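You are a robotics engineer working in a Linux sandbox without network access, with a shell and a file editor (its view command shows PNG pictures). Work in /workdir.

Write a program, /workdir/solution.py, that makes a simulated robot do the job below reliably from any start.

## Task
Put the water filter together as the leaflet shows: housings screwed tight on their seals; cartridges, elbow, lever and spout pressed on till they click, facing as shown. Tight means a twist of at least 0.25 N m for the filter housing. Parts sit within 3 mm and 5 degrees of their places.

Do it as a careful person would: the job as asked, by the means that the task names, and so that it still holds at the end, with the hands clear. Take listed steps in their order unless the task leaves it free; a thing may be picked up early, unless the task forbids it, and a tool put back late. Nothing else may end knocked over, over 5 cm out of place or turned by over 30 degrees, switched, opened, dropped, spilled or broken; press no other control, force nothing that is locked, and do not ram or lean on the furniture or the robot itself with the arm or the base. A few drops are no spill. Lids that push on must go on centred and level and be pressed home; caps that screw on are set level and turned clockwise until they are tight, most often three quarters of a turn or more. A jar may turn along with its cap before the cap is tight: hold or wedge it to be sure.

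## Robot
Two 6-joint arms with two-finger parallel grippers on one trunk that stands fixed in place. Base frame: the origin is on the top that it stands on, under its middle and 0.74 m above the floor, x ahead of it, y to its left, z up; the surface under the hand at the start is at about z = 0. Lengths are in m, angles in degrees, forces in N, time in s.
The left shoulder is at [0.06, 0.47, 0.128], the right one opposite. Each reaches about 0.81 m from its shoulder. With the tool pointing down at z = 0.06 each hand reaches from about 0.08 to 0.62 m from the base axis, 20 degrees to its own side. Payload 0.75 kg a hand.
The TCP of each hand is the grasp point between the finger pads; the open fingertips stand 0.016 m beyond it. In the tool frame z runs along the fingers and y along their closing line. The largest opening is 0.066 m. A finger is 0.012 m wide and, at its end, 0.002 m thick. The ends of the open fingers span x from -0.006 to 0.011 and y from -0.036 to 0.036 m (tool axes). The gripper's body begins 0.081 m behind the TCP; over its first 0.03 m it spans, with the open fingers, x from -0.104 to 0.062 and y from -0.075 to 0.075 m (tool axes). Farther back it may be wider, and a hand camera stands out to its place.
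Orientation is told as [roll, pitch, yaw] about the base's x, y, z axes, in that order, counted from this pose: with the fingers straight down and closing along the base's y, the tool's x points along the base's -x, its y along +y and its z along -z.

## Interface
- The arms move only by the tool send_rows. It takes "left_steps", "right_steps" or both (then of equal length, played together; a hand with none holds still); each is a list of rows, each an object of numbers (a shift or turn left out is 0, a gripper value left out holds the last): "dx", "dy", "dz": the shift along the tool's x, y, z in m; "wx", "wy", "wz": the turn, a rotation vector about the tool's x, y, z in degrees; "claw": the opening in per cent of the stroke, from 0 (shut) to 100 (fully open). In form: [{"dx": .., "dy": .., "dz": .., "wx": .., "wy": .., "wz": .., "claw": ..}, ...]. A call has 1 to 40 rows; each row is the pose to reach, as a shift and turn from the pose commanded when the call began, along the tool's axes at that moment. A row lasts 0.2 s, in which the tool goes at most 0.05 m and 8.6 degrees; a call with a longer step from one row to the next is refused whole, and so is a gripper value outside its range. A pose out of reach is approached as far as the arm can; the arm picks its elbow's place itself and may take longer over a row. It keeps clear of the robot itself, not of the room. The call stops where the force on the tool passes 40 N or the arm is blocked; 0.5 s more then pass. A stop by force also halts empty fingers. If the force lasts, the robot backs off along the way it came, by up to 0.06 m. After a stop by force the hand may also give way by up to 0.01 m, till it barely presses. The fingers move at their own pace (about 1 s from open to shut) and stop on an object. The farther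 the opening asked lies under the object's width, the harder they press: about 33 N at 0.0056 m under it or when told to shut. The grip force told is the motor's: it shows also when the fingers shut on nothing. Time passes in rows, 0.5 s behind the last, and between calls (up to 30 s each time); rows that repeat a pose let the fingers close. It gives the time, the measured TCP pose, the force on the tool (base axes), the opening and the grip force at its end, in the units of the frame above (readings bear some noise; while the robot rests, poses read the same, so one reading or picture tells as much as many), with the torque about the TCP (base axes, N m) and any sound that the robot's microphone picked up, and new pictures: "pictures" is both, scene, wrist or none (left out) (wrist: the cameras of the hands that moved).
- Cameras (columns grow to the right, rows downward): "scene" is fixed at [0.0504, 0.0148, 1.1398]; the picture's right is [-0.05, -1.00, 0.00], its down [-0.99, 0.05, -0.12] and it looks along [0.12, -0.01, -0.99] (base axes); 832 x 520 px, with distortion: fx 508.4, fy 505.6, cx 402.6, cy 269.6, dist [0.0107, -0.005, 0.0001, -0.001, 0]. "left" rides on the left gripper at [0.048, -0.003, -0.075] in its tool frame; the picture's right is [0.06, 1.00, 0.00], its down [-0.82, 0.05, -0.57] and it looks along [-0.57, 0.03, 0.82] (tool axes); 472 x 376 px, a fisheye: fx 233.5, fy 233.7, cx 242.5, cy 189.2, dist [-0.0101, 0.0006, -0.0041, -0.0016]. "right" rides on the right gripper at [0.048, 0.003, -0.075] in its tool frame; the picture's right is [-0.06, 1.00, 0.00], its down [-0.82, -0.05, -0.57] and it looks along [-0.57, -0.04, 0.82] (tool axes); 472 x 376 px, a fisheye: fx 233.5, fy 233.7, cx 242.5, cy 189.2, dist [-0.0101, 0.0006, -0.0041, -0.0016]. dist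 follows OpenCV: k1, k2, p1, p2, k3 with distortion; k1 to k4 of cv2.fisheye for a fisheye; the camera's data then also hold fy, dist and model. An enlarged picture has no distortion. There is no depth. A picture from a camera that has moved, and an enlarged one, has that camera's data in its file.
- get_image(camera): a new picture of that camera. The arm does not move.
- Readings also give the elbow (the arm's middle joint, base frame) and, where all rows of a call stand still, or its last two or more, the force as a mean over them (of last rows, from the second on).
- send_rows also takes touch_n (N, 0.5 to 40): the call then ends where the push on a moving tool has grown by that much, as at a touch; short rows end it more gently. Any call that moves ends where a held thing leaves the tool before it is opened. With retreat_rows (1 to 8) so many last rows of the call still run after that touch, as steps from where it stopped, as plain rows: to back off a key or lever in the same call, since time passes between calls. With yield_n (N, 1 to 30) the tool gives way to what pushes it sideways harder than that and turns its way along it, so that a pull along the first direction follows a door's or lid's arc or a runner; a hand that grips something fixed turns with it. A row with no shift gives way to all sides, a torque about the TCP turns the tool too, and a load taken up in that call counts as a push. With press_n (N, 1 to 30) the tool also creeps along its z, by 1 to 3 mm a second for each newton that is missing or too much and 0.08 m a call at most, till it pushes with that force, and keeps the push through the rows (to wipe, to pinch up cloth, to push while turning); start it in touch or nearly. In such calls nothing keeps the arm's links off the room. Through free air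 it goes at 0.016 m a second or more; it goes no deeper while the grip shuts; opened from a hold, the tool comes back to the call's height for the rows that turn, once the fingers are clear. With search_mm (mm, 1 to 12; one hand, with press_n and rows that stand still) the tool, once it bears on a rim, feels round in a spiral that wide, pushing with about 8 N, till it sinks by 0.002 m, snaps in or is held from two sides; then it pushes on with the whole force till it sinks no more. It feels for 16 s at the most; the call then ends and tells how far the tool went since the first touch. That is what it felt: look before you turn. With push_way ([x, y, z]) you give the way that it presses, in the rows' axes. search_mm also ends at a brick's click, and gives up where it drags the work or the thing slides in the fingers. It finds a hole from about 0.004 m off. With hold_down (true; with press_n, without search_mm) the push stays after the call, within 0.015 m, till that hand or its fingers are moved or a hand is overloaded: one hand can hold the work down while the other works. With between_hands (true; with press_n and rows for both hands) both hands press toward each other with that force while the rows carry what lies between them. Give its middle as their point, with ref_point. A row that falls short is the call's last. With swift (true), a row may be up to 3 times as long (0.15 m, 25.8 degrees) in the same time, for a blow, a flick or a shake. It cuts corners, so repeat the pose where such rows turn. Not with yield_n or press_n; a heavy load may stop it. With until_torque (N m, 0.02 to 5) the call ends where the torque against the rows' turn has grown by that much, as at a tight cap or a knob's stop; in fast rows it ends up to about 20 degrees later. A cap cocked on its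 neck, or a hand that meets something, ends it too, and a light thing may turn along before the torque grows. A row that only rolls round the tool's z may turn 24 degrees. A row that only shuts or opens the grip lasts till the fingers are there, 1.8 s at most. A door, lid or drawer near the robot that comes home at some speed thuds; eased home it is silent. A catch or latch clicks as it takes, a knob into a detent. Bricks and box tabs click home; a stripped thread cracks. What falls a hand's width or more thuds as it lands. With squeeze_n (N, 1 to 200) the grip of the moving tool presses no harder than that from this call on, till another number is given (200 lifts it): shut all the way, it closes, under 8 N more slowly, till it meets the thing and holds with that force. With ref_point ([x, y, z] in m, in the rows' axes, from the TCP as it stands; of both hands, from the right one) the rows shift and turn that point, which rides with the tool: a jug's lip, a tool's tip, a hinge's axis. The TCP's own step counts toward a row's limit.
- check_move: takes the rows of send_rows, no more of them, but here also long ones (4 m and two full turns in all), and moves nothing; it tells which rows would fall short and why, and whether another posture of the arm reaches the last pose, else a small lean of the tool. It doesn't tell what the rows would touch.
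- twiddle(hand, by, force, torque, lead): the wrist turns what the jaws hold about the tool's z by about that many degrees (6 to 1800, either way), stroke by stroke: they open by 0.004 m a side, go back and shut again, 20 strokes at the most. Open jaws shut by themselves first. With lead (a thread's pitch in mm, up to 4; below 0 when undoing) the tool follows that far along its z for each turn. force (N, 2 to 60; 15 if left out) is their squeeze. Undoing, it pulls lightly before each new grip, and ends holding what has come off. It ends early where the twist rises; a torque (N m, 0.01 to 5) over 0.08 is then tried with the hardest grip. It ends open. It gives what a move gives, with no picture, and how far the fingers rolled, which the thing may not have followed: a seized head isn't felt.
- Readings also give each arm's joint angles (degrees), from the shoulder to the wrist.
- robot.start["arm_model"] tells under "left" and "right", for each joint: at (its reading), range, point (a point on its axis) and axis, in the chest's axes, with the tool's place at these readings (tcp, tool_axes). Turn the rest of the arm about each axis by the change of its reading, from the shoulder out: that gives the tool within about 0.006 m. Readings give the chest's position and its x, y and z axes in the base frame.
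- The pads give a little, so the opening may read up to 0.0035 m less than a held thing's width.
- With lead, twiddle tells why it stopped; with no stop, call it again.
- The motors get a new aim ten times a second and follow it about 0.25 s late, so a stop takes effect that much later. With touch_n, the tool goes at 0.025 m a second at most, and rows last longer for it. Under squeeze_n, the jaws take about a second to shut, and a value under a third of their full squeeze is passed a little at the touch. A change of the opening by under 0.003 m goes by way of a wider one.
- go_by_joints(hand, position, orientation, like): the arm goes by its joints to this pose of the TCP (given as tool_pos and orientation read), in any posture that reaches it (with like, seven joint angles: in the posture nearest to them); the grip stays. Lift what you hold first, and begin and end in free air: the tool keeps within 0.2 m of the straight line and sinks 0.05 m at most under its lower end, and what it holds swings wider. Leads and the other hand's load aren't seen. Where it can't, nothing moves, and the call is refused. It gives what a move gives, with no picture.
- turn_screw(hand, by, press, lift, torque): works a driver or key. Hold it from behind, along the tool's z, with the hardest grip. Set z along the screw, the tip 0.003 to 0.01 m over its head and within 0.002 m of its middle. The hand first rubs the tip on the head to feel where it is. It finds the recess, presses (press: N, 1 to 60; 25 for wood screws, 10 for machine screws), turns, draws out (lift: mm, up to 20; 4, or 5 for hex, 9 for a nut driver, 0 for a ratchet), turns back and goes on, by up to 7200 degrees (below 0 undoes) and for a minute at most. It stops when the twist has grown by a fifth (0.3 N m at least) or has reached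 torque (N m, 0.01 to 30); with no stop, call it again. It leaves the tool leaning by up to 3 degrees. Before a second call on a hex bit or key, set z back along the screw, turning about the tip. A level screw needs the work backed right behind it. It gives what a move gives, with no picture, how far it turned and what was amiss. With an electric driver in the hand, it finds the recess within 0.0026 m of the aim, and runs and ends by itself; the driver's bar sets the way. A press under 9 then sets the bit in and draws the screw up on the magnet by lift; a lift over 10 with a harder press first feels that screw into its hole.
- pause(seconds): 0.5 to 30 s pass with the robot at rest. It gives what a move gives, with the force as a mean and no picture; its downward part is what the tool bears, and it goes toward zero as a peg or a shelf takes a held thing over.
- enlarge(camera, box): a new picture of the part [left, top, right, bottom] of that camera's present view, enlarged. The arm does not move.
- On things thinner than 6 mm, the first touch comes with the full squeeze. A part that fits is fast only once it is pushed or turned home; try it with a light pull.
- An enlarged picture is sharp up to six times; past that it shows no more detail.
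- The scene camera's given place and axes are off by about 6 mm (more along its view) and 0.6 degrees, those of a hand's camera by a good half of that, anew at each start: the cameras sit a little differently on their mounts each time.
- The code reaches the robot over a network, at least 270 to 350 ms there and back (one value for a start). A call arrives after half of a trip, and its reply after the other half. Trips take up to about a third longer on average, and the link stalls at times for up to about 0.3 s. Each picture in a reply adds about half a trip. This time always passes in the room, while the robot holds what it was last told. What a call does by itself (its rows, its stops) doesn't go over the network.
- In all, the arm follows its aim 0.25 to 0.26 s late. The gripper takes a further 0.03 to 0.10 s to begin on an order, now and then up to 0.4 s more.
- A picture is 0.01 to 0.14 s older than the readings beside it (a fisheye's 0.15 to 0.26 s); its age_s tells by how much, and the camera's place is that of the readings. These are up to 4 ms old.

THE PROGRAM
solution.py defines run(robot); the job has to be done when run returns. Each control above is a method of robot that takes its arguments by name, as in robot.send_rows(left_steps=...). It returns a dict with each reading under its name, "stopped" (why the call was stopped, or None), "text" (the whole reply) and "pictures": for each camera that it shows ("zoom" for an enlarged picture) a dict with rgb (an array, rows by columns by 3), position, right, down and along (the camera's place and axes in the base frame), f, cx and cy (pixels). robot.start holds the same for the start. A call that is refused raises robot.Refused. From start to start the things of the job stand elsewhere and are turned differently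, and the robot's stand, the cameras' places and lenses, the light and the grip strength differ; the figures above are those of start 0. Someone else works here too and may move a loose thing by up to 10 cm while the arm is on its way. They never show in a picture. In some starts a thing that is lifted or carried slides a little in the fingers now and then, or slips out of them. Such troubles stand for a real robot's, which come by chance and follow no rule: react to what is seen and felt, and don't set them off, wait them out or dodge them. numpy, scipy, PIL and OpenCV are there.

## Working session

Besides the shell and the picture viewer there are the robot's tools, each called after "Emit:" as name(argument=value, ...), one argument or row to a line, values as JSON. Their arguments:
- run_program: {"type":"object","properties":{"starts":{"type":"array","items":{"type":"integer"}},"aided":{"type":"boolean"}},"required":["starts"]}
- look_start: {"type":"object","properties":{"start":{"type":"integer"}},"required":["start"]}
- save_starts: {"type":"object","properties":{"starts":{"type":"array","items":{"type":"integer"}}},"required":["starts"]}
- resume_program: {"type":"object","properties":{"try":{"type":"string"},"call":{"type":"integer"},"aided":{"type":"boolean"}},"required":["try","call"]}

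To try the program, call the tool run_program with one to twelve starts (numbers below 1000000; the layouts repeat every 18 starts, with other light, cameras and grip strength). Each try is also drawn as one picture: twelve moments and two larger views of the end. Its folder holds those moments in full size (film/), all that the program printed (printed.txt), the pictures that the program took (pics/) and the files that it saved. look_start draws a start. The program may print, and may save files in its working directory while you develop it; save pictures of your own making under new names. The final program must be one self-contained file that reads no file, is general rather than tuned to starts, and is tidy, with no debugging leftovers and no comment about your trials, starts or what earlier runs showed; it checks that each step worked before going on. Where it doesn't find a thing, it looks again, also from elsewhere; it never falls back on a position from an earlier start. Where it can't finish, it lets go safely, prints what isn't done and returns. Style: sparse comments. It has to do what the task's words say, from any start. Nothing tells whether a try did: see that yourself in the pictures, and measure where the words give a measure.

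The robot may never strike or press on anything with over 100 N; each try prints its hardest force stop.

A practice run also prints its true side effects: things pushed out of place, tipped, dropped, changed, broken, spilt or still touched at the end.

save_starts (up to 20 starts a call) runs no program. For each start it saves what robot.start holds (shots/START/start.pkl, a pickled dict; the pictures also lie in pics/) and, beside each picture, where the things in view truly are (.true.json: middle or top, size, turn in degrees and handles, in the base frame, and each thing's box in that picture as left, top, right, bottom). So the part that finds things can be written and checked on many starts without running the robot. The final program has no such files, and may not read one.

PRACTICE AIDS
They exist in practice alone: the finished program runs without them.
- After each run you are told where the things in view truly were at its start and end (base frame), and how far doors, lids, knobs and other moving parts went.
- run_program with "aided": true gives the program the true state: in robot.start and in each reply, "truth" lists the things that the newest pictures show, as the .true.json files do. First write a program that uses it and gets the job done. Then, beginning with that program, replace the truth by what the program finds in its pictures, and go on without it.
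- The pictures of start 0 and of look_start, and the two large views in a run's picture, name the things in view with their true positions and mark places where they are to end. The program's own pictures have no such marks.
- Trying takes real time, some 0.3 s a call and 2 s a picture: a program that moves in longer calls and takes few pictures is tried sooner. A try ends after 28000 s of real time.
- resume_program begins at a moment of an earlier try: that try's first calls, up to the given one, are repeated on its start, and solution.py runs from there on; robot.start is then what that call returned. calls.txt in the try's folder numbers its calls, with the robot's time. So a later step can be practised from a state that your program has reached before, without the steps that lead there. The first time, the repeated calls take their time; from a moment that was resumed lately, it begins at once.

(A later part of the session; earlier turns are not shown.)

Emit:
run_program(
  starts=[104,105,106,107,108,109,110,111,112,113,114,115],
  aided=false,
)

```text
start 104: the program ran to its end; ended at 1446 s after 724 calls; force stops 0; side effects: none; picture: runs/027_start104/film.png
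truly, at the start (base frame, m): water filter foot middle [0.228, 0.029, 0.03], turned -75.0 degrees; filter seal middle [0.289, 0.412, 0.015], turned 94.0 degrees; filter seal middle [0.297, 0.303, 0.015], turned 94.0 degrees; inlet elbow middle [0.469, 0.103, 0.008], turned 166.0 degrees; flow lever middle [0.188, -0.304, 0.012], turned -2.0 degrees; sediment cartridge middle [0.418, 0.376, 0.054], turned 26.0 degrees; carbon cartridge middle [0.425, 0.026, 0.05], turned 14.0 degrees; filter housing middle [0.151, -0.186, 0.072], turned -15.0 degrees; filter housing middle [0.425, -0.104, 0.072], turned -83.0 degrees; filter spout middle [0.421, -0.318, 0.088], turned -88.0 degrees; grey housing tray middle [0.357, -0.32, 0.01], turned -88.0 degrees; filter leaflet middle [0.625, 0.01, 0.133], turned -90.0 degrees; grey cartridge tray middle [0.368, 0.363, 0.01], turned -86.0 degrees
truly, at the end (base frame, m): water filter foot middle [0.229, 0.03, 0.03], turned -74.0 degrees; filter seal middle [0.271, -0.01, 0.034], turned 37.0 degrees; filter seal middle [0.245, 0.086, 0.034], turned 70.0 degrees; inlet elbow middle [0.162, 0.095, 0.055], turned -74.0 degrees; flow lever middle [0.189, -0.056, 0.052], turned -76.0 degrees; sediment cartridge middle [0.244, 0.086, 0.098], turned -32.0 degrees; carbon cartridge middle [0.271, -0.01, 0.098], turned 5.0 degrees; filter housing middle [0.271, -0.01, 0.108], turned -24.0 degrees; filter housing middle [0.244, 0.086, 0.108], turned -89.0 degrees; filter spout middle [0.157, 0.01, 0.117], turned -74.0 degrees; grey cartridge tray middle [0.368, 0.363, 0.01], turned -86.0 degrees; grey housing tray middle [0.355, -0.32, 0.01], turned -89.0 degrees
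lever: the lever is not where it was
The filter is put together.

start 105: the program ran to its end; ended at 1396 s after 666 calls; force stops 0; side effects: none; picture: runs/027_start105/film.png
truly, at the start (base frame, m): water filter foot middle [0.284, 0.088, 0.03], turned 180.0 degrees; filter seal middle [0.255, 0.524, 0.015], turned 91.0 degrees; filter seal middle [0.256, 0.414, 0.015], turned 91.0 degrees; inlet elbow middle [0.476, 0.165, 0.008], turned 34.0 degrees; flow lever middle [0.469, -0.016, 0.012], turned -161.0 degrees; sediment cartridge middle [0.358, 0.508, 0.054], turned -89.0 degrees; carbon cartridge middle [0.427, 0.251, 0.05], turned 180.0 degrees; filter housing middle [0.166, -0.155, 0.072], turned 20.0 degrees; filter housing middle [0.541, -0.217, 0.072], turned 96.0 degrees; filter spout middle [0.382, -0.262, 0.088], turned -100.0 degrees; grey housing tray middle [0.318, -0.251, 0.01], turned -100.0 degrees; filter leaflet middle [0.625, 0.11, 0.133], turned -90.0 degrees; grey cartridge tray middle [0.331, 0.47, 0.01], turned -89.0 degrees
truly, at the end (base frame, m): water filter foot middle [0.285, 0.089, 0.03], turned -179.0 degrees; filter seal middle [0.235, 0.058, 0.034], turned 12.0 degrees; filter seal middle [0.335, 0.06, 0.034], turned 57.0 degrees; inlet elbow middle [0.365, 0.137, 0.055], turned 179.0 degrees; flow lever middle [0.212, 0.15, 0.052], turned -179.0 degrees; sediment cartridge middle [0.335, 0.06, 0.099], turned -152.0 degrees; carbon cartridge middle [0.235, 0.059, 0.098], turned 144.0 degrees; filter housing middle [0.335, 0.06, 0.108], turned 26.0 degrees; filter housing middle [0.235, 0.059, 0.108], turned 134.0 degrees; filter spout middle [0.284, 0.164, 0.117], turned -179.0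 degrees; grey cartridge tray middle [0.331, 0.47, 0.01], turned -89.0 degrees; grey housing tray middle [0.319, -0.25, 0.01], turned -100.0 degrees
The filter is put together.

start 106: the program ran to its end; ended at 1505 s after 711 calls; force stops 0; side effects: none; picture: runs/027_start106/film.png
truly, at the start (base frame, m): water filter foot middle [0.202, 0.022, 0.03], turned 38.0 degrees; filter seal middle [0.193, 0.395, 0.015], turned 94.0 degrees; filter seal middle [0.199, 0.286, 0.015], turned 94.0 degrees; inlet elbow middle [0.495, 0.314, 0.008], turned 32.0 degrees; flow lever middle [0.23, -0.21, 0.016], turned -165.0 degrees; sediment cartridge middle [0.425, 0.108, 0.05], turned -179.0 degrees; carbon cartridge middle [0.381, -0.03, 0.05], turned 38.0 degrees; filter housing middle [0.082, -0.23, 0.072], turned 51.0 degrees; filter housing middle [0.249, -0.378, 0.076], turned -18.0 degrees; filter spout middle [0.36, -0.305, 0.088], turned -90.0 degrees; filter leaflet middle [0.575, 0.01, 0.133], turned -90.0 degrees; grey housing tray middle [0.295, -0.305, 0.01], turned -90.0 degrees; grey cartridge tray middle [0.271, 0.345, 0.01], turned -86.0 degrees
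truly, at the end (base frame, m): water filter foot middle [0.2, 0.024, 0.03], turned 37.0 degrees; filter seal middle [0.222, 0.078, 0.034], turned 28.0 degrees; filter seal middle [0.142, 0.017, 0.034], turned 71.0 degrees; inlet elbow middle [0.164, -0.063, 0.055], turned 38.0 degrees; flow lever middle [0.294, 0.019, 0.052], turned 38.0 degrees; sediment cartridge middle [0.142, 0.017, 0.098], turned 141.0 degrees; carbon cartridge middle [0.221, 0.078, 0.098], turned 58.0 degrees; filter housing middle [0.142, 0.017, 0.108], turned 21.0 degrees; filter housing middle [0.221, 0.078, 0.108], turned 70.0 degrees; filter spout middle [0.245, -0.035, 0.117], turned 38.0 degrees; grey cartridge tray middle [0.27, 0.346, 0.01], turned -86.0 degrees; grey housing tray middle [0.294, -0.305, 0.01], turned -90.0 degrees
The filter is put together.

start 107: the program ran to its end; ended at 2124 s after 979 calls; force stops 0; side effects: filter spout is still touched; picture: runs/027_start107/film.png
truly, at the start (base frame, m): water filter foot middle [0.199, -0.02, 0.03], turned -64.0 degrees; filter seal middle [0.22, 0.33, 0.015], turned 90.0 degrees; filter seal middle [0.22, 0.22, 0.015], turned 90.0 degrees; inlet elbow middle [0.148, 0.291, 0.012], turned -75.0 degrees; flow lever middle [0.403, -0.147, 0.012], turned -180.0 degrees; sediment cartridge middle [0.344, 0.448, 0.05], turned -140.0 degrees; carbon cartridge middle [0.418, -0.076, 0.05], turned -8.0 degrees; filter housing middle [0.405, 0.027, 0.072], turned 157.0 degrees; filter housing middle [0.231, -0.267, 0.076], turned -153.0 degrees; filter spout middle [0.35, -0.393, 0.088], turned -105.0 degrees; filter leaflet middle [0.565, -0.031, 0.133], turned -90.0 degrees; grey cartridge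 tray middle [0.295, 0.275, 0.01], turned -90.0 degrees; grey housing tray middle [0.288, -0.376, 0.01], turned -105.0 degrees
truly, at the end (base frame, m): water filter foot middle [0.2, -0.019, 0.03], turned -64.0 degrees; filter seal middle [0.249, -0.051, 0.034], turned 67.0 degrees; filter seal middle [0.205, 0.039, 0.034], turned 73.0 degrees; inlet elbow middle [0.122, 0.032, 0.055], turned -64.0 degrees; flow lever middle [0.177, -0.111, 0.052], turned -64.0 degrees; sediment cartridge middle [0.205, 0.039, 0.099], turned 159.0 degrees; carbon cartridge middle [0.249, -0.051, 0.099], turned 10.0 degrees; filter housing middle [0.205, 0.039, 0.108], turned 131.0 degrees; filter housing middle [0.249, -0.051, 0.108], turned -167.0 degrees; filter spout middle [0.326, -0.404, 0.42], turned 115.0 degrees; grey housing tray middle [0.287, -0.376, 0.01], turned -105.0 degrees; grey cartridge tray middle [0.29, 0.28, 0.01], turned -91.0 degrees
elbow: the elbow is not where it was
spout: the spout does not click
spout: the spout does not click
spout: the spout does not click
spout: the spout does not click
spout: the spout does not click
spout: the spout does not click
spout: the spout does not click
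spout: the spout does not click
Stopped: the spout failed too often.
Not done: spout.

start 108: the program ran to its end; ended at 1563 s after 732 calls; force stops 0; side effects: none; picture: runs/027_start108/film.png
truly, at the start (base frame, m): water filter foot middle [0.301, 0.024, 0.03], turned 94.0 degrees; filter seal middle [0.262, 0.412, 0.015], turned 92.0 degrees; filter seal middle [0.267, 0.302, 0.015], turned 92.0 degrees; inlet elbow middle [0.322, 0.174, 0.008], turned -122.0 degrees; flow lever middle [0.161, -0.282, 0.013], turned 96.0 degrees; sediment cartridge middle [0.447, 0.073, 0.05], turned -136.0 degrees; carbon cartridge middle [0.39, 0.468, 0.054], turned -57.0 degrees; filter housing middle [0.233, -0.2, 0.076], turned 58.0 degrees; filter housing middle [0.555, -0.262, 0.072], turned 119.0 degrees; filter spout middle [0.38, -0.274, 0.088], turned -99.0 degrees; grey housing tray middle [0.316, -0.263, 0.01], turned -99.0 degrees; grey cartridge tray middle [0.339, 0.36, 0.01], turned -88.0 degrees; filter leaflet middle [0.625, 0.06, 0.133], turned -90.0 degrees
truly, at the end (base frame, m): water filter foot middle [0.3, 0.023, 0.03], turned 94.0 degrees; filter seal middle [0.267, 0.071, 0.034], turned 51.0 degrees; filter seal middle [0.274, -0.028, 0.034], turned 70.0 degrees; inlet elbow middle [0.353, -0.054, 0.055], turned 94.0 degrees; flow lever middle [0.357, 0.099, 0.052], turned 94.0 degrees; sediment cartridge middle [0.274, -0.028, 0.098], turned -158.0 degrees; carbon cartridge middle [0.267, 0.072, 0.099], turned -125.0 degrees; filter housing middle [0.267, 0.071, 0.108], turned 73.0 degrees; filter housing middle [0.274, -0.029, 0.108], turned 153.0 degrees; filter spout middle [0.375, 0.028, 0.117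], turned 93.0 degrees; grey cartridge tray middle [0.339, 0.36, 0.01], turned -88.0 degrees; grey housing tray middle [0.315, -0.264, 0.01], turned -100.0 degrees
elbow: the elbow has come loose again
The filter is put together.

start 109: the program ran to its end; ended at 1338 s after 656 calls; force stops 0; side effects: none; picture: runs/027_start109/film.png
truly, at the start (base frame, m): water filter foot middle [0.358, 0.08, 0.03], turned -48.0 degrees; filter seal middle [0.27, 0.48, 0.015], turned 90.0 degrees; filter seal middle [0.27, 0.37, 0.015], turned 90.0 degrees; inlet elbow middle [0.485, 0.381, 0.011], turned 57.0 degrees; flow lever middle [0.155, 0.003, 0.012], turned 38.0 degrees; sediment cartridge middle [0.447, 0.507, 0.054], turned 125.0 degrees; carbon cartridge middle [0.593, 0.416, 0.05], turned -178.0 degrees; filter housing middle [0.226, -0.28, 0.076], turned 137.0 degrees; filter housing middle [0.259, -0.184, 0.076], turned -86.0 degrees; filter spout middle [0.378, -0.217, 0.088], turned -94.0 degrees; grey cartridge tray middle [0.345, 0.425, 0.01], turned -90.0 degrees; grey housing tray middle [0.313, -0.212, 0.01], turned -94.0 degrees; filter leaflet middle [0.618, 0.064, 0.133], turned -91.0 degrees
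truly, at the end (base frame, m): water filter foot middle [0.357, 0.081, 0.03], turned -48.0 degrees; filter seal middle [0.413, 0.064, 0.034], turned 56.0 degrees; filter seal middle [0.346, 0.138, 0.034], turned 69.0 degrees; inlet elbow middle [0.268, 0.109, 0.055], turned -48.0 degrees; flow lever middle [0.36, -0.014, 0.052], turned -48.0 degrees; sediment cartridge middle [0.345, 0.138, 0.098], turned 75.0 degrees; carbon cartridge middle [0.413, 0.064, 0.098], turned 136.0 degrees; filter housing middle [0.413, 0.064, 0.108], turned 83.0 degrees; filter housing middle [0.345, 0.138, 0.108], turned -26.0 degrees; filter spout middle [0.302, 0.031, 0.117], turned -48.0 degrees; grey cartridge tray middle [0.344, 0.425, 0.01], turned -90.0 degrees
The filter is put together.

start 110: the program ran to its end; ended at 1333 s after 619 calls; force stops 0; side effects: none; picture: runs/027_start110/film.png
truly, at the start (base frame, m): water filter foot middle [0.272, 0.096, 0.03], turned 2.0 degrees; filter seal middle [0.278, 0.456, 0.015], turned 86.0 degrees; filter seal middle [0.27, 0.346, 0.015], turned 86.0 degrees; inlet elbow middle [0.493, 0.431, 0.013], turned 21.0 degrees; flow lever middle [0.336, -0.04, 0.012], turned 84.0 degrees; sediment cartridge middle [0.418, 0.41, 0.054], turned 18.0 degrees; carbon cartridge middle [0.188, 0.349, 0.05], turned -102.0 degrees; filter housing middle [0.349, -0.156, 0.076], turned 121.0 degrees; filter housing middle [0.259, -0.304, 0.076], turned -152.0 degrees; filter spout middle [0.409, -0.23, 0.088], turned -93.0 degrees; grey housing tray middle [0.345, -0.228, 0.01], turned -93.0 degrees; grey cartridge tray middle [0.349, 0.396, 0.01], turned -94.0 degrees; filter leaflet middle [0.606,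 0.141, 0.133], turned -90.0 degrees
truly, at the end (base frame, m): water filter foot middle [0.272, 0.097, 0.03], turned 2.0 degrees; filter seal middle [0.321, 0.128, 0.034], turned 42.0 degrees; filter seal middle [0.222, 0.125, 0.034], turned 45.0 degrees; inlet elbow middle [0.193, 0.047, 0.055], turned 2.0 degrees; flow lever middle [0.346, 0.037, 0.052], turned 2.0 degrees; sediment cartridge middle [0.222, 0.125, 0.099], turned -34.0 degrees; carbon cartridge middle [0.321, 0.128, 0.099], turned -94.0 degrees; filter housing middle [0.222, 0.125, 0.108], turned 162.0 degrees; filter housing middle [0.321, 0.128, 0.108], turned -174.0 degrees; filter spout middle [0.275, 0.022, 0.117], turned 2.0 degrees; grey cartridge tray middle [0.349, 0.396, 0.01], turned -94.0 degrees
The filter is put together.

start 111: the program ran to its end; ended at 1444 s after 724 calls; force stops 0; side effects: none; picture: runs/027_start111/film.png
truly, at the start (base frame, m): water filter foot middle [0.336, -0.035, 0.03], turned -92.0 degrees; filter seal middle [0.282, 0.335, 0.015], turned 90.0 degrees; filter seal middle [0.282, 0.225, 0.015], turned 90.0 degrees; flow lever middle [0.18, -0.128, 0.012], turned 95.0 degrees; sediment cartridge middle [0.423, 0.373, 0.054], turned -43.0 degrees; carbon cartridge middle [0.038, 0.233, 0.05], turned 116.0 degrees; filter housing middle [0.467, -0.165, 0.072], turned 13.0 degrees; filter housing middle [0.265, -0.31, 0.076], turned 12.0 degrees; filter spout middle [0.409, -0.385, 0.088], turned -81.0 degrees; grey cartridge tray middle [0.357, 0.28, 0.01], turned -90.0 degrees; filter leaflet middle [0.625, -0.04, 0.133], turned -90.0 degrees; grey housing tray middle [0.345, -0.395, 0.01], turned -81.0 degrees
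truly, at the end (base frame, m): water filter foot middle [0.337, -0.034, 0.03], turned -91.0 degrees; filter seal middle [0.366, -0.085, 0.034], turned 24.0 degrees; filter seal middle [0.369, 0.015, 0.034], turned 105.0 degrees; inlet elbow middle [0.292, 0.048, 0.055], turned -91.0 degrees; flow lever middle [0.274, -0.105, 0.052], turned -91.0 degrees; sediment cartridge middle [0.368, 0.015, 0.099], turned -93.0 degrees; carbon cartridge middle [0.366, -0.084, 0.098], turned -160.0 degrees; filter housing middle [0.368, 0.015, 0.108], turned 28.0 degrees; filter housing middle [0.366, -0.085, 0.108], turned 1.0 degrees; filter spout middle [0.262, -0.032, 0.117], turned -91.0 degrees; grey housing tray middle [0.345, -0.395, 0.01], turned -81.0 degrees; grey cartridge tray middle [0.357, 0.281, 0.01], turned -90.0 degrees
first housing: the housing slipped out of the fingers
The filter is put together.

start 112: the program ran to its end; ended at 1506 s after 752 calls; force stops 0; side effects: none; picture: runs/027_start112/film.png
truly, at the start (base frame, m): water filter foot middle [0.315, -0.034, 0.03], turned -92.0 degrees; filter seal middle [0.202, 0.372, 0.015], turned 88.0 degrees; filter seal middle [0.198, 0.262, 0.015], turned 88.0 degrees; inlet elbow middle [0.302, 0.192, 0.013], turned -176.0 degrees; flow lever middle [0.19, -0.354, 0.016], turned 163.0 degrees; sediment cartridge middle [0.461, 0.338, 0.05], turned 107.0 degrees; carbon cartridge middle [0.179, 0.051, 0.05], turned 107.0 degrees; filter housing middle [0.489, -0.298, 0.072], turned -104.0 degrees; filter housing middle [0.215, -0.22, 0.076], turned 57.0 degrees; filter spout middle [0.351, -0.314, 0.088], turned -93.0 degrees; filter leaflet middle [0.575, 0.01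, 0.133], turned -90.0 degrees; grey housing tray middle [0.286, -0.31, 0.01], turned -93.0 degrees; grey cartridge tray middle [0.275, 0.314, 0.01], turned -92.0 degrees
truly, at the end (base frame, m): water filter foot middle [0.321, -0.039, 0.03], turned -96.0 degrees; filter seal middle [0.346, -0.092, 0.034], turned 169.0 degrees; filter seal middle [0.356, 0.008, 0.034], turned 88.0 degrees; inlet elbow middle [0.282, 0.046, 0.055], turned -96.0 degrees; flow lever middle [0.252, -0.105, 0.052], turned -95.0 degrees; sediment cartridge middle [0.356, 0.007, 0.098], turned 65.0 degrees; carbon cartridge middle [0.346, -0.092, 0.098], turned 72.0 degrees; filter housing middle [0.356, 0.007, 0.108], turned -77.0 degrees; filter housing middle [0.346, -0.092, 0.108], turned 41.0 degrees; filter spout middle [0.247, -0.032, 0.117], turned -95.0 degrees; grey housing tray middle [0.285, -0.311, 0.01], turned -94.0 degrees; grey cartridge tray middle [0.265, 0.312, 0.01], turned -94.0 degrees
The filter is put together.

start 113: the program ran to its end; ended at 1411 s after 703 calls; force stops 0; side effects: none; picture: runs/027_start113/film.png
truly, at the start (base frame, m): water filter foot middle [0.24, 0.062, 0.03], turned -91.0 degrees; filter seal middle [0.22, 0.38, 0.015], turned 90.0 degrees; filter seal middle [0.22, 0.27, 0.015], turned 90.0 degrees; inlet elbow middle [0.377, 0.036, 0.008], turned 48.0 degrees; flow lever middle [0.231, -0.117, 0.012], turned 146.0 degrees; sediment cartridge middle [0.365, 0.384, 0.054], turned -39.0 degrees; carbon cartridge middle [0.366, 0.523, 0.05], turned 116.0 degrees; filter housing middle [0.394, -0.055, 0.072], turned -130.0 degrees; filter housing middle [0.359, -0.409, 0.076], turned 138.0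 degrees; filter spout middle [0.333, -0.308, 0.088], turned -90.0 degrees; filter leaflet middle [0.575, 0.01, 0.133], turned -90.0 degrees; grey cartridge tray middle [0.295, 0.325, 0.01], turned -90.0 degrees; grey housing tray middle [0.268, -0.308, 0.01], turned -90.0 degrees
truly, at the end (base frame, m): water filter foot middle [0.242, 0.064, 0.03], turned -89.0 degrees; filter seal middle [0.273, 0.014, 0.034], turned 59.0 degrees; filter seal middle [0.272, 0.114, 0.034], turned 77.0 degrees; inlet elbow middle [0.194, 0.144, 0.055], turned -89.0 degrees; flow lever middle [0.182, -0.009, 0.052], turned -89.0 degrees; sediment cartridge middle [0.272, 0.114, 0.098], turned -86.0 degrees; carbon cartridge middle [0.273, 0.015, 0.098], turned 41.0 degrees; filter housing middle [0.272, 0.114, 0.108], turned -138.0 degrees; filter housing middle [0.273, 0.014, 0.108], turned -156.0 degrees; filter spout middle [0.168, 0.063, 0.117], turned -89.0 degrees; grey cartridge tray middle [0.295, 0.325, 0.01], turned -90.0 degrees; grey housing tray middle [0.267, -0.309, 0.01], turned -90.0 degrees
The filter is put together.

start 114: the program ran to its end; ended at 1616 s after 819 calls; force stops 0; side effects: none; picture: runs/027_start114/film.png
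truly, at the start (base frame, m): water filter foot middle [0.419, -0.07, 0.03], turned -87.0 degrees; filter seal middle [0.254, 0.368, 0.015], turned 90.0 degrees; filter seal middle [0.254, 0.258, 0.015], turned 90.0 degrees; inlet elbow middle [0.381, 0.318, 0.012], turned -155.0 degrees; flow lever middle [0.521, -0.417, 0.012], turned -160.0 degrees; sediment cartridge middle [0.119, 0.112, 0.05], turned -67.0 degrees; carbon cartridge middle [0.296, -0.002, 0.05], turned 99.0 degrees; filter housing middle [0.214, -0.145, 0.072], turned -106.0 degrees; filter housing middle [0.385, -0.288, 0.076], turned -169.0 degrees; filter spout middle [0.391, -0.355, 0.088], turned -92.0 degrees; filter leaflet middle [0.624, -0.061, 0.133], turned -90.0 degrees; grey housing tray middle [0.326, -0.353, 0.01], turned -92.0 degrees; grey cartridge tray middle [0.329, 0.312, 0.01], turned -90.0 degrees
truly, at the end (base frame, m): water filter foot middle [0.417, -0.068, 0.03], turned -86.0 degrees; filter seal middle [0.45, -0.115, 0.034], turned -134.0 degrees; filter seal middle [0.444, -0.016, 0.034], turned 63.0 degrees; inlet elbow middle [0.365, 0.01, 0.055], turned -87.0 degrees; flow lever middle [0.36, -0.143, 0.052], turned -86.0 degrees; sediment cartridge middle [0.444, -0.016, 0.098], turned -98.0 degrees; carbon cartridge middle [0.45, -0.116, 0.098], turned 74.0 degrees; filter housing middle [0.444, -0.016, 0.108], turned -85.0 degrees; filter housing middle [0.45, -0.116, 0.108], turned -129.0 degrees; filter spout middle [0.343, -0.072, 0.117], turned -86.0 degrees; grey housing tray middle [0.326, -0.353, 0.01], turned -92.0 degrees; grey cartridge tray middle [0.329, 0.312, 0.01], turned -90.0 degrees
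second seal: the seal is not where it was
The filter is put together.

start 115: the program ran to its end; ended at 1279 s after 597 calls; force stops 0; side effects: none; picture: runs/027_start115/film.png
truly, at the start (base frame, m): water filter foot middle [0.225, -0.078, 0.03], turned 114.0 degrees; filter seal middle [0.229, 0.286, 0.015], turned 96.0 degrees; filter seal middle [0.241, 0.176, 0.015], turned 96.0 degrees; inlet elbow middle [0.375, 0.02, 0.008], turned -81.0 degrees; flow lever middle [0.415, -0.074, 0.012], turned 129.0 degrees; sediment cartridge middle [0.093, 0.273, 0.05], turned -16.0 degrees; carbon cartridge middle [0.378, 0.212, 0.054], turned -98.0 degrees; filter housing middle [0.304, -0.303, 0.076], turned -133.0 degrees; filter housing middle [0.405, -0.225, 0.072], turned -118.0 degrees; filter spout middle [0.36, -0.405, 0.088], turned -90.0 degrees; grey cartridge tray middle [0.31, 0.239, 0.01], turned -84.0 degrees; filter leaflet middle [0.576, -0.1, 0.133], turned -90.0 degrees; grey housing tray middle [0.295, -0.405, 0.01], turned -90.0 degrees
truly, at the end (base frame, m): water filter foot middle [0.225, -0.078, 0.03], turned 114.0 degrees; filter seal middle [0.177, -0.045, 0.034], turned 71.0 degrees; filter seal middle [0.217, -0.135, 0.034], turned 60.0 degrees; inlet elbow middle [0.3, -0.133, 0.055], turned 113.0 degrees; flow lever middle [0.252, 0.013, 0.052], turned 114.0 degrees; sediment cartridge middle [0.217, -0.136, 0.099], turned 73.0 degrees; carbon cartridge middle [0.177, -0.045, 0.098], turned -141.0 degrees; filter housing middle [0.177, -0.044, 0.108], turned -129.0 degrees; filter housing middle [0.218, -0.136, 0.108], turned -102.0 degrees; filter spout middle [0.293, -0.048, 0.117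], turned 114.0 degrees; grey housing tray middle [0.295, -0.405, 0.01], turned -90.0 degrees; grey cartridge tray middle [0.31, 0.239, 0.01], turned -84.0 degrees
The filter is put together.
```

View /workdir/runs/027_start107/film.png

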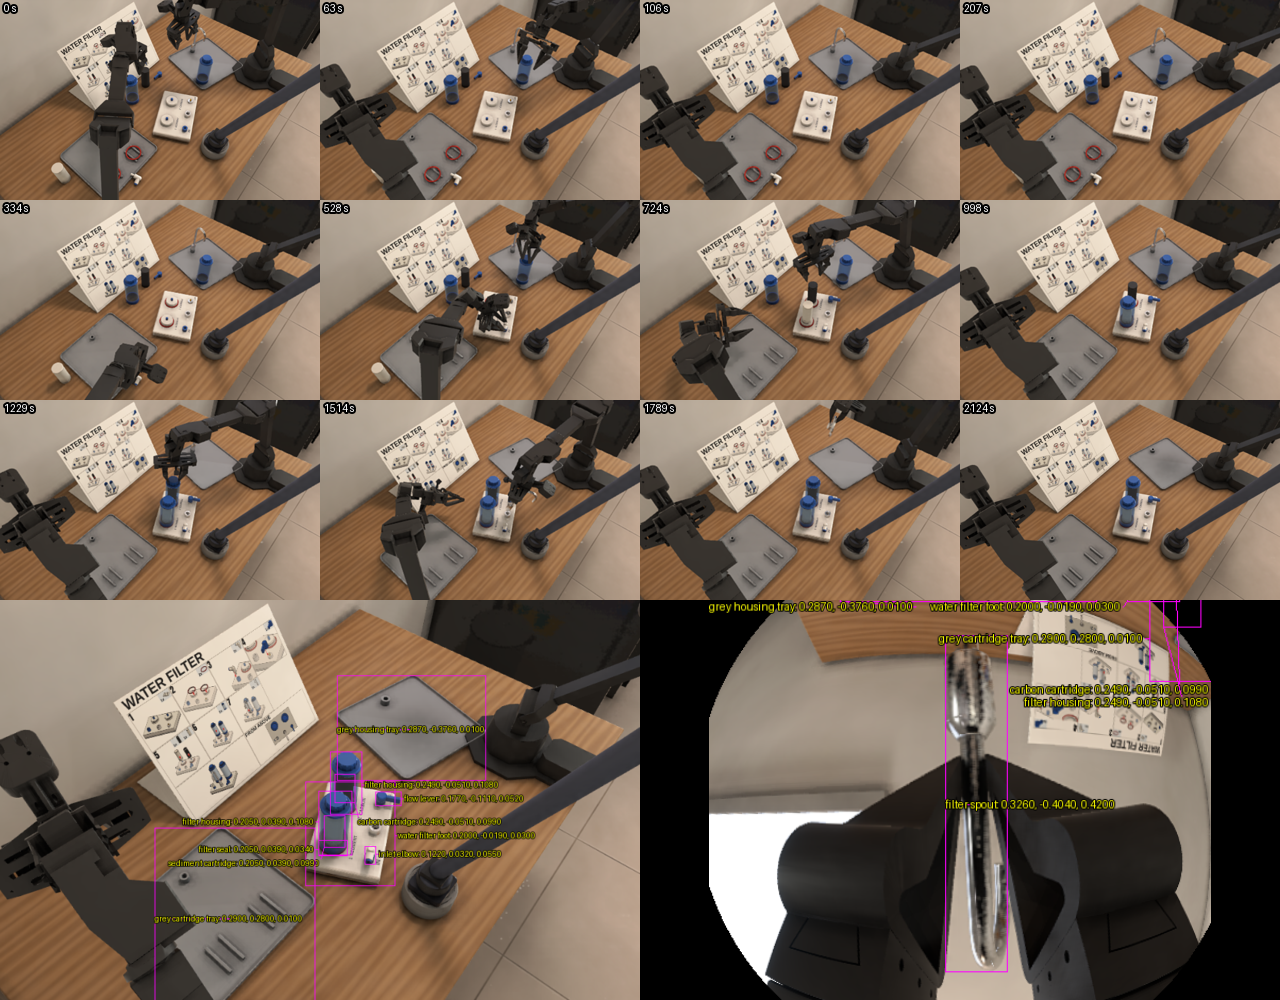

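```bash
cd /workdir; ls runs/027_start107 runs/027_start107/pics | head -30; ls runs/027_start107/pics | wc -l; sed -n '640,980p' runs/027_start107/calls.txt | awk '{printf "%s:%s:%s ", $1,$2,substr($4,1,3)}' | fold -w 200
```

```text
runs/027_start107:
calls.txt
film
film.png
pics
printed.txt
solution.py

runs/027_start107/pics:
000_left.json
000_left.png
000_right.json
000_right.png
000_scene.json
000_scene.png
005_right.json
005_right.png
006_zoom.json
006_zoom.png
010_left.json
010_left.png
013_left.json
013_left.png
018_left.json
018_left.png
021_left.json
021_left.png
025_right.json
025_right.png
028_right.json
822
640:1302.6:sen 641:1304.1:sen 642:1304.5:get 643:1305.0:enl 644:1305.6:get 645:1306.2:enl 646:1312.0:sen 647:1312.4:get 648:1313.0:enl 649:1313.6:get 650:1314.2:enl 651:1318.9:sen 652:1320.4:sen 653:1
322.0:sen 654:1324.8:sen 655:1326.7:sen 656:1328.8:sen 657:1330.5:sen 658:1332.2:sen 659:1334.1:sen 660:1335.2:sen 661:1338.7:sen 662:1344.5:sen 663:1349.8:sen 664:1355.1:sen 665:1358.9:sen 666:1359.2
:get 667:1359.8:enl 668:1362.7:sen 669:1363.1:get 670:1363.6:enl 671:1367.4:sen 672:1367.8:get 673:1368.4:enl 674:1372.7:sen 675:1380.1:sen 676:1385.8:sen 677:1389.8:sen 678:1390.2:get 679:1390.8:enl 
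680:1391.3:get 681:1391.9:enl 682:1397.6:sen 683:1399.1:sen 684:1399.4:get 685:1400.0:enl 686:1400.6:get 687:1401.1:enl 688:1407.1:sen 689:1407.5:get 690:1408.0:enl 691:1408.7:get 692:1409.3:enl 693:1
415.0:sen 694:1416.5:sen 695:1419.4:sen 696:1421.2:sen 697:1423.3:sen 698:1425.2:sen 699:1426.8:sen 700:1429.0:sen 701:1432.5:sen 702:1438.5:sen 703:1444.1:sen 704:1449.6:sen 705:1453.5:sen 706:1453.8
:get 707:1454.4:enl 708:1456.8:sen 709:1457.2:get 710:1457.8:enl 711:1463.0:sen 712:1463.3:get 713:1463.9:enl 714:1468.2:sen 715:1475.3:sen 716:1480.8:sen 717:1484.8:sen 718:1485.2:get 719:1485.7:enl 
720:1486.3:get 721:1486.9:enl 722:1492.7:sen 723:1494.2:sen 724:1495.7:sen 725:1496.0:get 726:1496.6:enl 727:1497.2:get 728:1497.7:enl 729:1503.8:sen 730:1504.2:get 731:1504.7:enl 732:1505.2:get 733:1
505.8:enl 734:1511.0:sen 735:1512.5:sen 736:1514.0:sen 737:1514.3:get 738:1514.9:enl 739:1515.5:get 740:1516.0:enl 741:1522.0:sen 742:1522.4:get 743:1523.0:enl 744:1523.6:get 745:1524.1:enl 746:1529.7
:sen 747:1531.1:sen 748:1534.0:sen 749:1536.1:sen 750:1538.2:sen 751:1540.4:sen 752:1542.5:sen 753:1547.2:sen 754:1554.1:sen 755:1560.1:sen 756:1563.9:sen 757:1564.3:get 758:1564.8:enl 759:1567.5:sen 
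760:1567.9:get 761:1568.5:enl 762:1571.7:sen 763:1572.0:get 764:1572.5:enl 765:1576.9:sen 766:1577.2:get 767:1577.8:enl 768:1582.9:sen 769:1593.5:sen 770:1599.2:sen 771:1603.2:sen 772:1603.6:get 773:1
604.2:enl 774:1604.8:get 775:1605.3:enl 776:1611.1:sen 777:1612.9:sen 778:1614.4:sen 779:1615.9:sen 780:1616.3:get 781:1616.8:enl 782:1617.4:get 783:1618.0:enl 784:1623.5:sen 785:1623.8:get 786:1624.4
:enl 787:1625.0:get 788:1625.5:enl 789:1630.8:sen 790:1632.3:sen 791:1633.8:sen 792:1635.2:sen 793:1638.1:sen 794:1640.4:sen 795:1643.7:sen 796:1649.4:sen 797:1655.2:sen 798:1660.9:sen 799:1664.7:sen 
800:1665.1:get 801:1665.7:enl 802:1668.0:sen 803:1668.3:get 804:1668.9:enl 805:1672.3:sen 806:1672.7:get 807:1673.3:enl 808:1676.6:sen 809:1689.2:sen 810:1694.9:sen 811:1698.5:sen 812:1698.9:get 813:1
699.5:enl 814:1700.1:get 815:1700.7:enl 816:1708.1:sen 817:1709.5:sen 818:1709.9:get 819:1710.5:enl 820:1711.0:get 821:1711.6:enl 822:1717.7:sen 823:1718.1:get 824:1718.6:enl 825:1719.3:get 826:1719.8
:enl 827:1726.4:sen 828:1727.9:sen 829:1729.4:sen 830:1730.8:sen 831:1732.3:sen 832:1735.0:sen 833:1737.1:sen 834:1739.0:sen 835:1744.8:sen 836:1751.4:sen 837:1757.0:sen 838:1760.8:sen 839:1761.2:get 
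840:1761.8:enl 841:1764.7:sen 842:1765.1:get 843:1765.6:enl 844:1769.3:sen 845:1769.7:get 846:1770.2:enl 847:1774.6:sen 848:1788.7:sen 849:1794.2:sen 850:1798.0:sen 851:1798.4:get 852:1799.0:enl 853:1
799.6:get 854:1800.2:enl 855:1807.0:sen 856:1808.4:sen 857:1808.8:get 858:1809.3:enl 859:1810.0:get 860:1810.5:enl 861:1818.4:sen 862:1818.8:get 863:1819.3:enl 864:1819.9:get 865:1820.5:enl 866:1827.9
:sen 867:1829.4:sen 868:1832.3:sen 869:1834.4:sen 870:1836.2:sen 871:1837.9:sen 872:1846.4:sen 873:1853.5:sen 874:1859.6:sen 875:1863.3:sen 876:1863.6:get 877:1864.2:enl 878:1867.2:sen 879:1867.5:get 
880:1868.1:enl 881:1871.8:sen 882:1872.1:get 883:1872.7:enl 884:1877.1:sen 885:1877.5:get 886:1878.1:enl 887:1883.3:sen 888:1898.5:sen 889:1904.0:sen 890:1908.1:sen 891:1908.5:get 892:1909.0:enl 893:1
909.7:get 894:1910.2:enl 895:1918.8:sen 896:1919.2:get 897:1919.8:enl 898:1920.4:get 899:1920.9:enl 900:1926.2:sen 901:1926.6:get 902:1927.2:enl 903:1927.8:get 904:1928.3:enl 905:1936.1:sen 906:1937.6
:sen 907:1939.1:sen 908:1940.6:sen 909:1942.1:sen 910:1942.5:get 911:1943.0:enl 912:1943.6:get 913:1944.2:enl 914:1950.6:sen 915:1951.0:get 916:1951.5:enl 917:1952.2:get 918:1952.7:enl 919:1959.8:sen 
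920:1961.2:sen 921:1962.7:sen 922:1965.6:sen 923:1967.7:sen 924:1969.3:sen 925:1972.7:sen 926:1977.2:sen 927:1982.8:sen 928:1988.2:sen 929:1992.1:sen 930:1992.5:get 931:1993.0:enl 932:1996.0:sen 933:1
996.3:get 934:1996.9:enl 935:2000.5:sen 936:2000.9:get 937:2001.5:enl 938:2006.2:sen 939:2023.2:sen 940:2028.7:sen 941:2033.0:sen 942:2033.3:get 943:2033.8:enl 944:2034.5:get 945:2035.0:enl 946:2043.6
:sen 947:2045.0:sen 948:2046.6:sen 949:2048.1:sen 950:2048.4:get 951:2049.0:enl 952:2049.6:get 953:2050.2:enl 954:2054.5:sen 955:2054.9:get 956:2055.5:enl 957:2056.2:get 958:2056.8:enl 959:2063.8:sen 
960:2065.3:sen 961:2065.7:get 962:2066.3:enl 963:2066.9:get 964:2067.4:enl 965:2075.3:sen 966:2075.6:get 967:2076.2:enl 968:2076.8:get 969:2077.3:enl 970:2086.1:sen 971:2087.6:sen 972:2089.1:sen 973:2
090.5:sen 974:2093.4:sen 975:2095.5:sen 976:2100.1:sen 977:2103.4:sen 978:2118.2:sen 979:2123.9:sen 
```

```bash
cd /workdir && cat mont.py; ls runs/027_start107/pics/*.png | sed 's/.*\///' | awk -F_ '$1>=600 && $1<=760' | tr '\n' ' '; cat src/exp3.py src/exp5.py
```

```text
import sys,cv2,numpy as np
n=int(sys.argv[1]); s=int(sys.argv[2]); ims=[cv2.imread(f) for f in sys.argv[3:]]
ims=[cv2.resize(i,None,fx=s/max(i.shape[:2]),fy=s/max(i.shape[:2]),interpolation=cv2.INTER_AREA) if max(i.shape[:2])!=s else i for i in ims]
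H=max(i.shape[0] for i in ims); W=max(i.shape[1] for i in ims)
ims=[np.pad(i,((0,H-i.shape[0]),(0,W-i.shape[1]),(0,0))) for i in ims]
while len(ims)%n: ims.append(0*ims[0])
cv2.imwrite('/workdir/tmp/a.png',np.vstack([np.hstack(ims[k:k+n]) for k in range(0,len(ims),n)]))
614_right.png 615_zoom.png 618_right.png 619_zoom.png 624_right.png 625_zoom.png 642_right.png 643_zoom.png 646_right.png 647_zoom.png 652_right.png 653_zoom.png 669_right.png 670_zoom.png 673_right.png 674_zoom.png 679_right.png 680_zoom.png 688_right.png 689_zoom.png 690_left.png 692_zoom.png 697_right.png 698_zoom.png 699_left.png 700_zoom.png 702_right.png 703_zoom.png 704_left.png 705_zoom.png 721_left.png 722_zoom.png 725_left.png 726_zoom.png 728_left.png 729_zoom.png 734_right.png 735_zoom.png 736_left.png 737_zoom.png 740_right.png 741_zoom.png 742_left.png 743_zoom.png 745_right.png 746_zoom.png 747_left.png 748_zoom.png DROP = {'pending': False, 'done': set(), 'rng': None}
def dev_drop(arm, step):
    if DROP['rng'] is None: DROP['rng'] = np.random.default_rng(int(abs(REC.start['left_tool_pos'][0]) * 1e4))
    if step.name not in DROP['done']:
        DROP['done'].add(step.name); DROP['pending'] = step.name not in ('second seal', 'second housing')
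_send = Arm.send
def _s(self, rows, **options):
    if DROP['pending'] and self.held and len(rows) > 3:
        DROP['pending'] = False; k = int(DROP['rng'].uniform(0.15, 0.9) * len(rows))
        rows = [dict(r, claw=100.0) if i >= k else r for i, r in enumerate(rows[:k + 5])]
        note('DEVDROP', self.held.kind, k)
        self.world.call('send_rows', **{self.side + '_steps': rows}); self.aim = self.reading.q
        return _send(self, [{'claw': 0.0}])
    return _send(self, rows, **options)
Arm.send = _s
_do = Job.do
def _d(self, step):
    try: _do(self, step)
    except Trouble as t: note('FAILED', step.name); self.clear()
Job.do = _d
Job.screw_on = lambda self, step, arm, goal: arm and (arm.slide(raised(goal, 0.006) @ inv(arm.grip), 0.12, 2), self.release(arm), self.check(step, arm))
ATTEMPTS, LIMIT = 3, 5000
DROP = {'pending': False, 'todo': None, 'rng': None, 'rough': False}
def dev_drop(arm, step):
    if DROP['rng'] is None:
        DROP['rng'] = rng = np.random.default_rng(int(abs(REC.start['left_tool_pos'][0]) * 1e4))
        DROP['todo'] = set(rng.choice(['first seal', 'elbow', 'lever', 'sediment cartridge', 'carbon cartridge', 'first housing', 'spout'], 2, False, [0.22, 0.1, 0.25, 0.12, 0.12, 0.07, 0.12]))
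    if step.name in DROP['todo']:
        DROP['todo'].remove(step.name); DROP['pending'] = True
_send = Arm.send
def _s(self, rows, **options):
    if DROP['pending'] and self.held and len(rows) > 3:
        DROP['pending'] = False; k = int(DROP['rng'].uniform(0.15, 0.9) * len(rows))
        rows = [dict(r, claw=100.0) if i >= k else r for i, r in enumerate(rows[:k + 5])]
        note('DEVDROP', self.held.kind, k); DROP['rough'] = self.held.kind
        self.world.call('send_rows', **{self.side + '_steps': rows}); self.aim = self.reading.q
        return _send(self, [{'claw': 0.0}])
    return _send(self, rows, **options)
Arm.send = _s
_first = first_move
def first_move(world, thing, goals):
    if DROP['rough'] == thing.kind:
        DROP['rough'] = False; saved = {k: v.copy() for k, v in world.spoilt.items()}
        move = _first(world, thing, goals); note('  natural plan', move and (move.side, move.row, round(move.cost, 1), GRASPS[thing.kind].rough[move.row]))
        start = Stop(world, thing, thing.T, rough=True)
        for side in SHOULDER: start.cost[side][~GRASPS[thing.kind].rough] = np.inf
        moves = [Move(thing, start, Stop(world, thing, T, penalty=2, wary=False, rough=True)) for T in free_spots(world, thing, 25)]
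        forced = min(moves, key=lambda m: m.cost)
        if forced.cost < np.inf:
            note('  forced rough', forced.row); forced.cost -= 20
            return forced
        return move
    return _first(world, thing, goals)
_do = Job.do
FAILED = []
def _d(self, step):
    if step.kind == 'housing' and any(s.kind in ('seal', 'sediment', 'carbon') and abs(s.seat[0, 3] - step.seat[0, 3]) < 0.01 for s in FAILED): return note('SKIPPED', step.name)
    try: _do(self, step)
    except Trouble as t: note('FAILED', step.name); FAILED.append(step); self.clear()
Job.do = _d
_holds = Job.holds
Job.holds = lambda self, step: step in FAILED or not step.thing or _holds(self, step)
ATTEMPTS, LIMIT = 4, 3200
```

```bash
cd /workdir && P=runs/027_start107/pics; python mont.py 4 400 $P/670_zoom.png $P/674_zoom.png $P/680_zoom.png $P/689_zoom.png $P/692_zoom.png $P/698_zoom.png $P/700_zoom.png $P/703_zoom.png $P/705_zoom.png $P/735_zoom.png $P/737_zoom.png $P/748_zoom.png; ls $P/*.png | sed 's/.*\///' | awk -F_ '$1>=760' | tr '\n' ' '; cat $P/689_zoom.json
```

```text
1000_zoom.png 1005_right.png 1006_zoom.png 1007_left.png 1008_zoom.png 1013_right.png 1014_zoom.png 1015_left.png 1016_zoom.png 1018_right.png 1019_zoom.png 1020_left.png 1021_zoom.png 1024_right.png 1025_zoom.png 1026_left.png 1027_zoom.png 1029_right.png 1030_zoom.png 1031_left.png 1032_zoom.png 763_left.png 764_zoom.png 766_left.png 767_zoom.png 769_left.png 770_zoom.png 775_right.png 776_zoom.png 777_left.png 778_zoom.png 782_right.png 783_zoom.png 784_left.png 785_zoom.png 787_right.png 788_zoom.png 789_left.png 790_zoom.png 794_right.png 796_zoom.png 797_left.png 798_zoom.png 800_right.png 801_zoom.png 802_left.png 803_zoom.png 815_left.png 816_zoom.png 818_left.png 819_zoom.png 821_left.png 822_zoom.png 824_left.png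 825_zoom.png 831_right.png 832_zoom.png 833_left.png 834_zoom.png 839_right.png 840_zoom.png 841_left.png 842_zoom.png 844_right.png 845_zoom.png 846_left.png 847_zoom.png 859_left.png 860_zoom.png 862_left.png 863_zoom.png 865_left.png 866_zoom.png 872_right.png 873_zoom.png 874_left.png 875_zoom.png 878_right.png 879_zoom.png 880_left.png 881_zoom.png 883_right.png 884_zoom.png 885_left.png 886_zoom.png 899_left.png 900_zoom.png 902_left.png 903_zoom.png 905_left.png 906_zoom.png 912_right.png 913_zoom.png 914_left.png 915_zoom.png 918_right.png 919_zoom.png 920_left.png 921_zoom.png 923_right.png 924_zoom.png 925_left.png 926_zoom.png 937_left.png 938_zoom.png 940_left.png 941_zoom.png 943_left.png 944_zoom.png 946_left.png 947_zoom.png 953_right.png 954_zoom.png 955_left.png 956_zoom.png 958_right.png 959_zoom.png 960_left.png 961_zoom.png 963_right.png 964_zoom.png 965_left.png 966_zoom.png 972_right.png 973_zoom.png 974_left.png 975_zoom.png 977_right.png 978_zoom.png 979_left.png 980_zoom.png 993_left.png 994_zoom.png 996_left.png 997_zoom.png 999_left.png {"position": [0.2028, -0.0401, 0.2649], "right": [0.1515, -0.988, -0.0298], "down": [-0.7728, -0.1372, 0.6197], "along": [-0.6164, -0.0709, -0.7843], "f": 331.4, "cx": 199.8, "cy": 194.1, "age_s": 0.218}
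```

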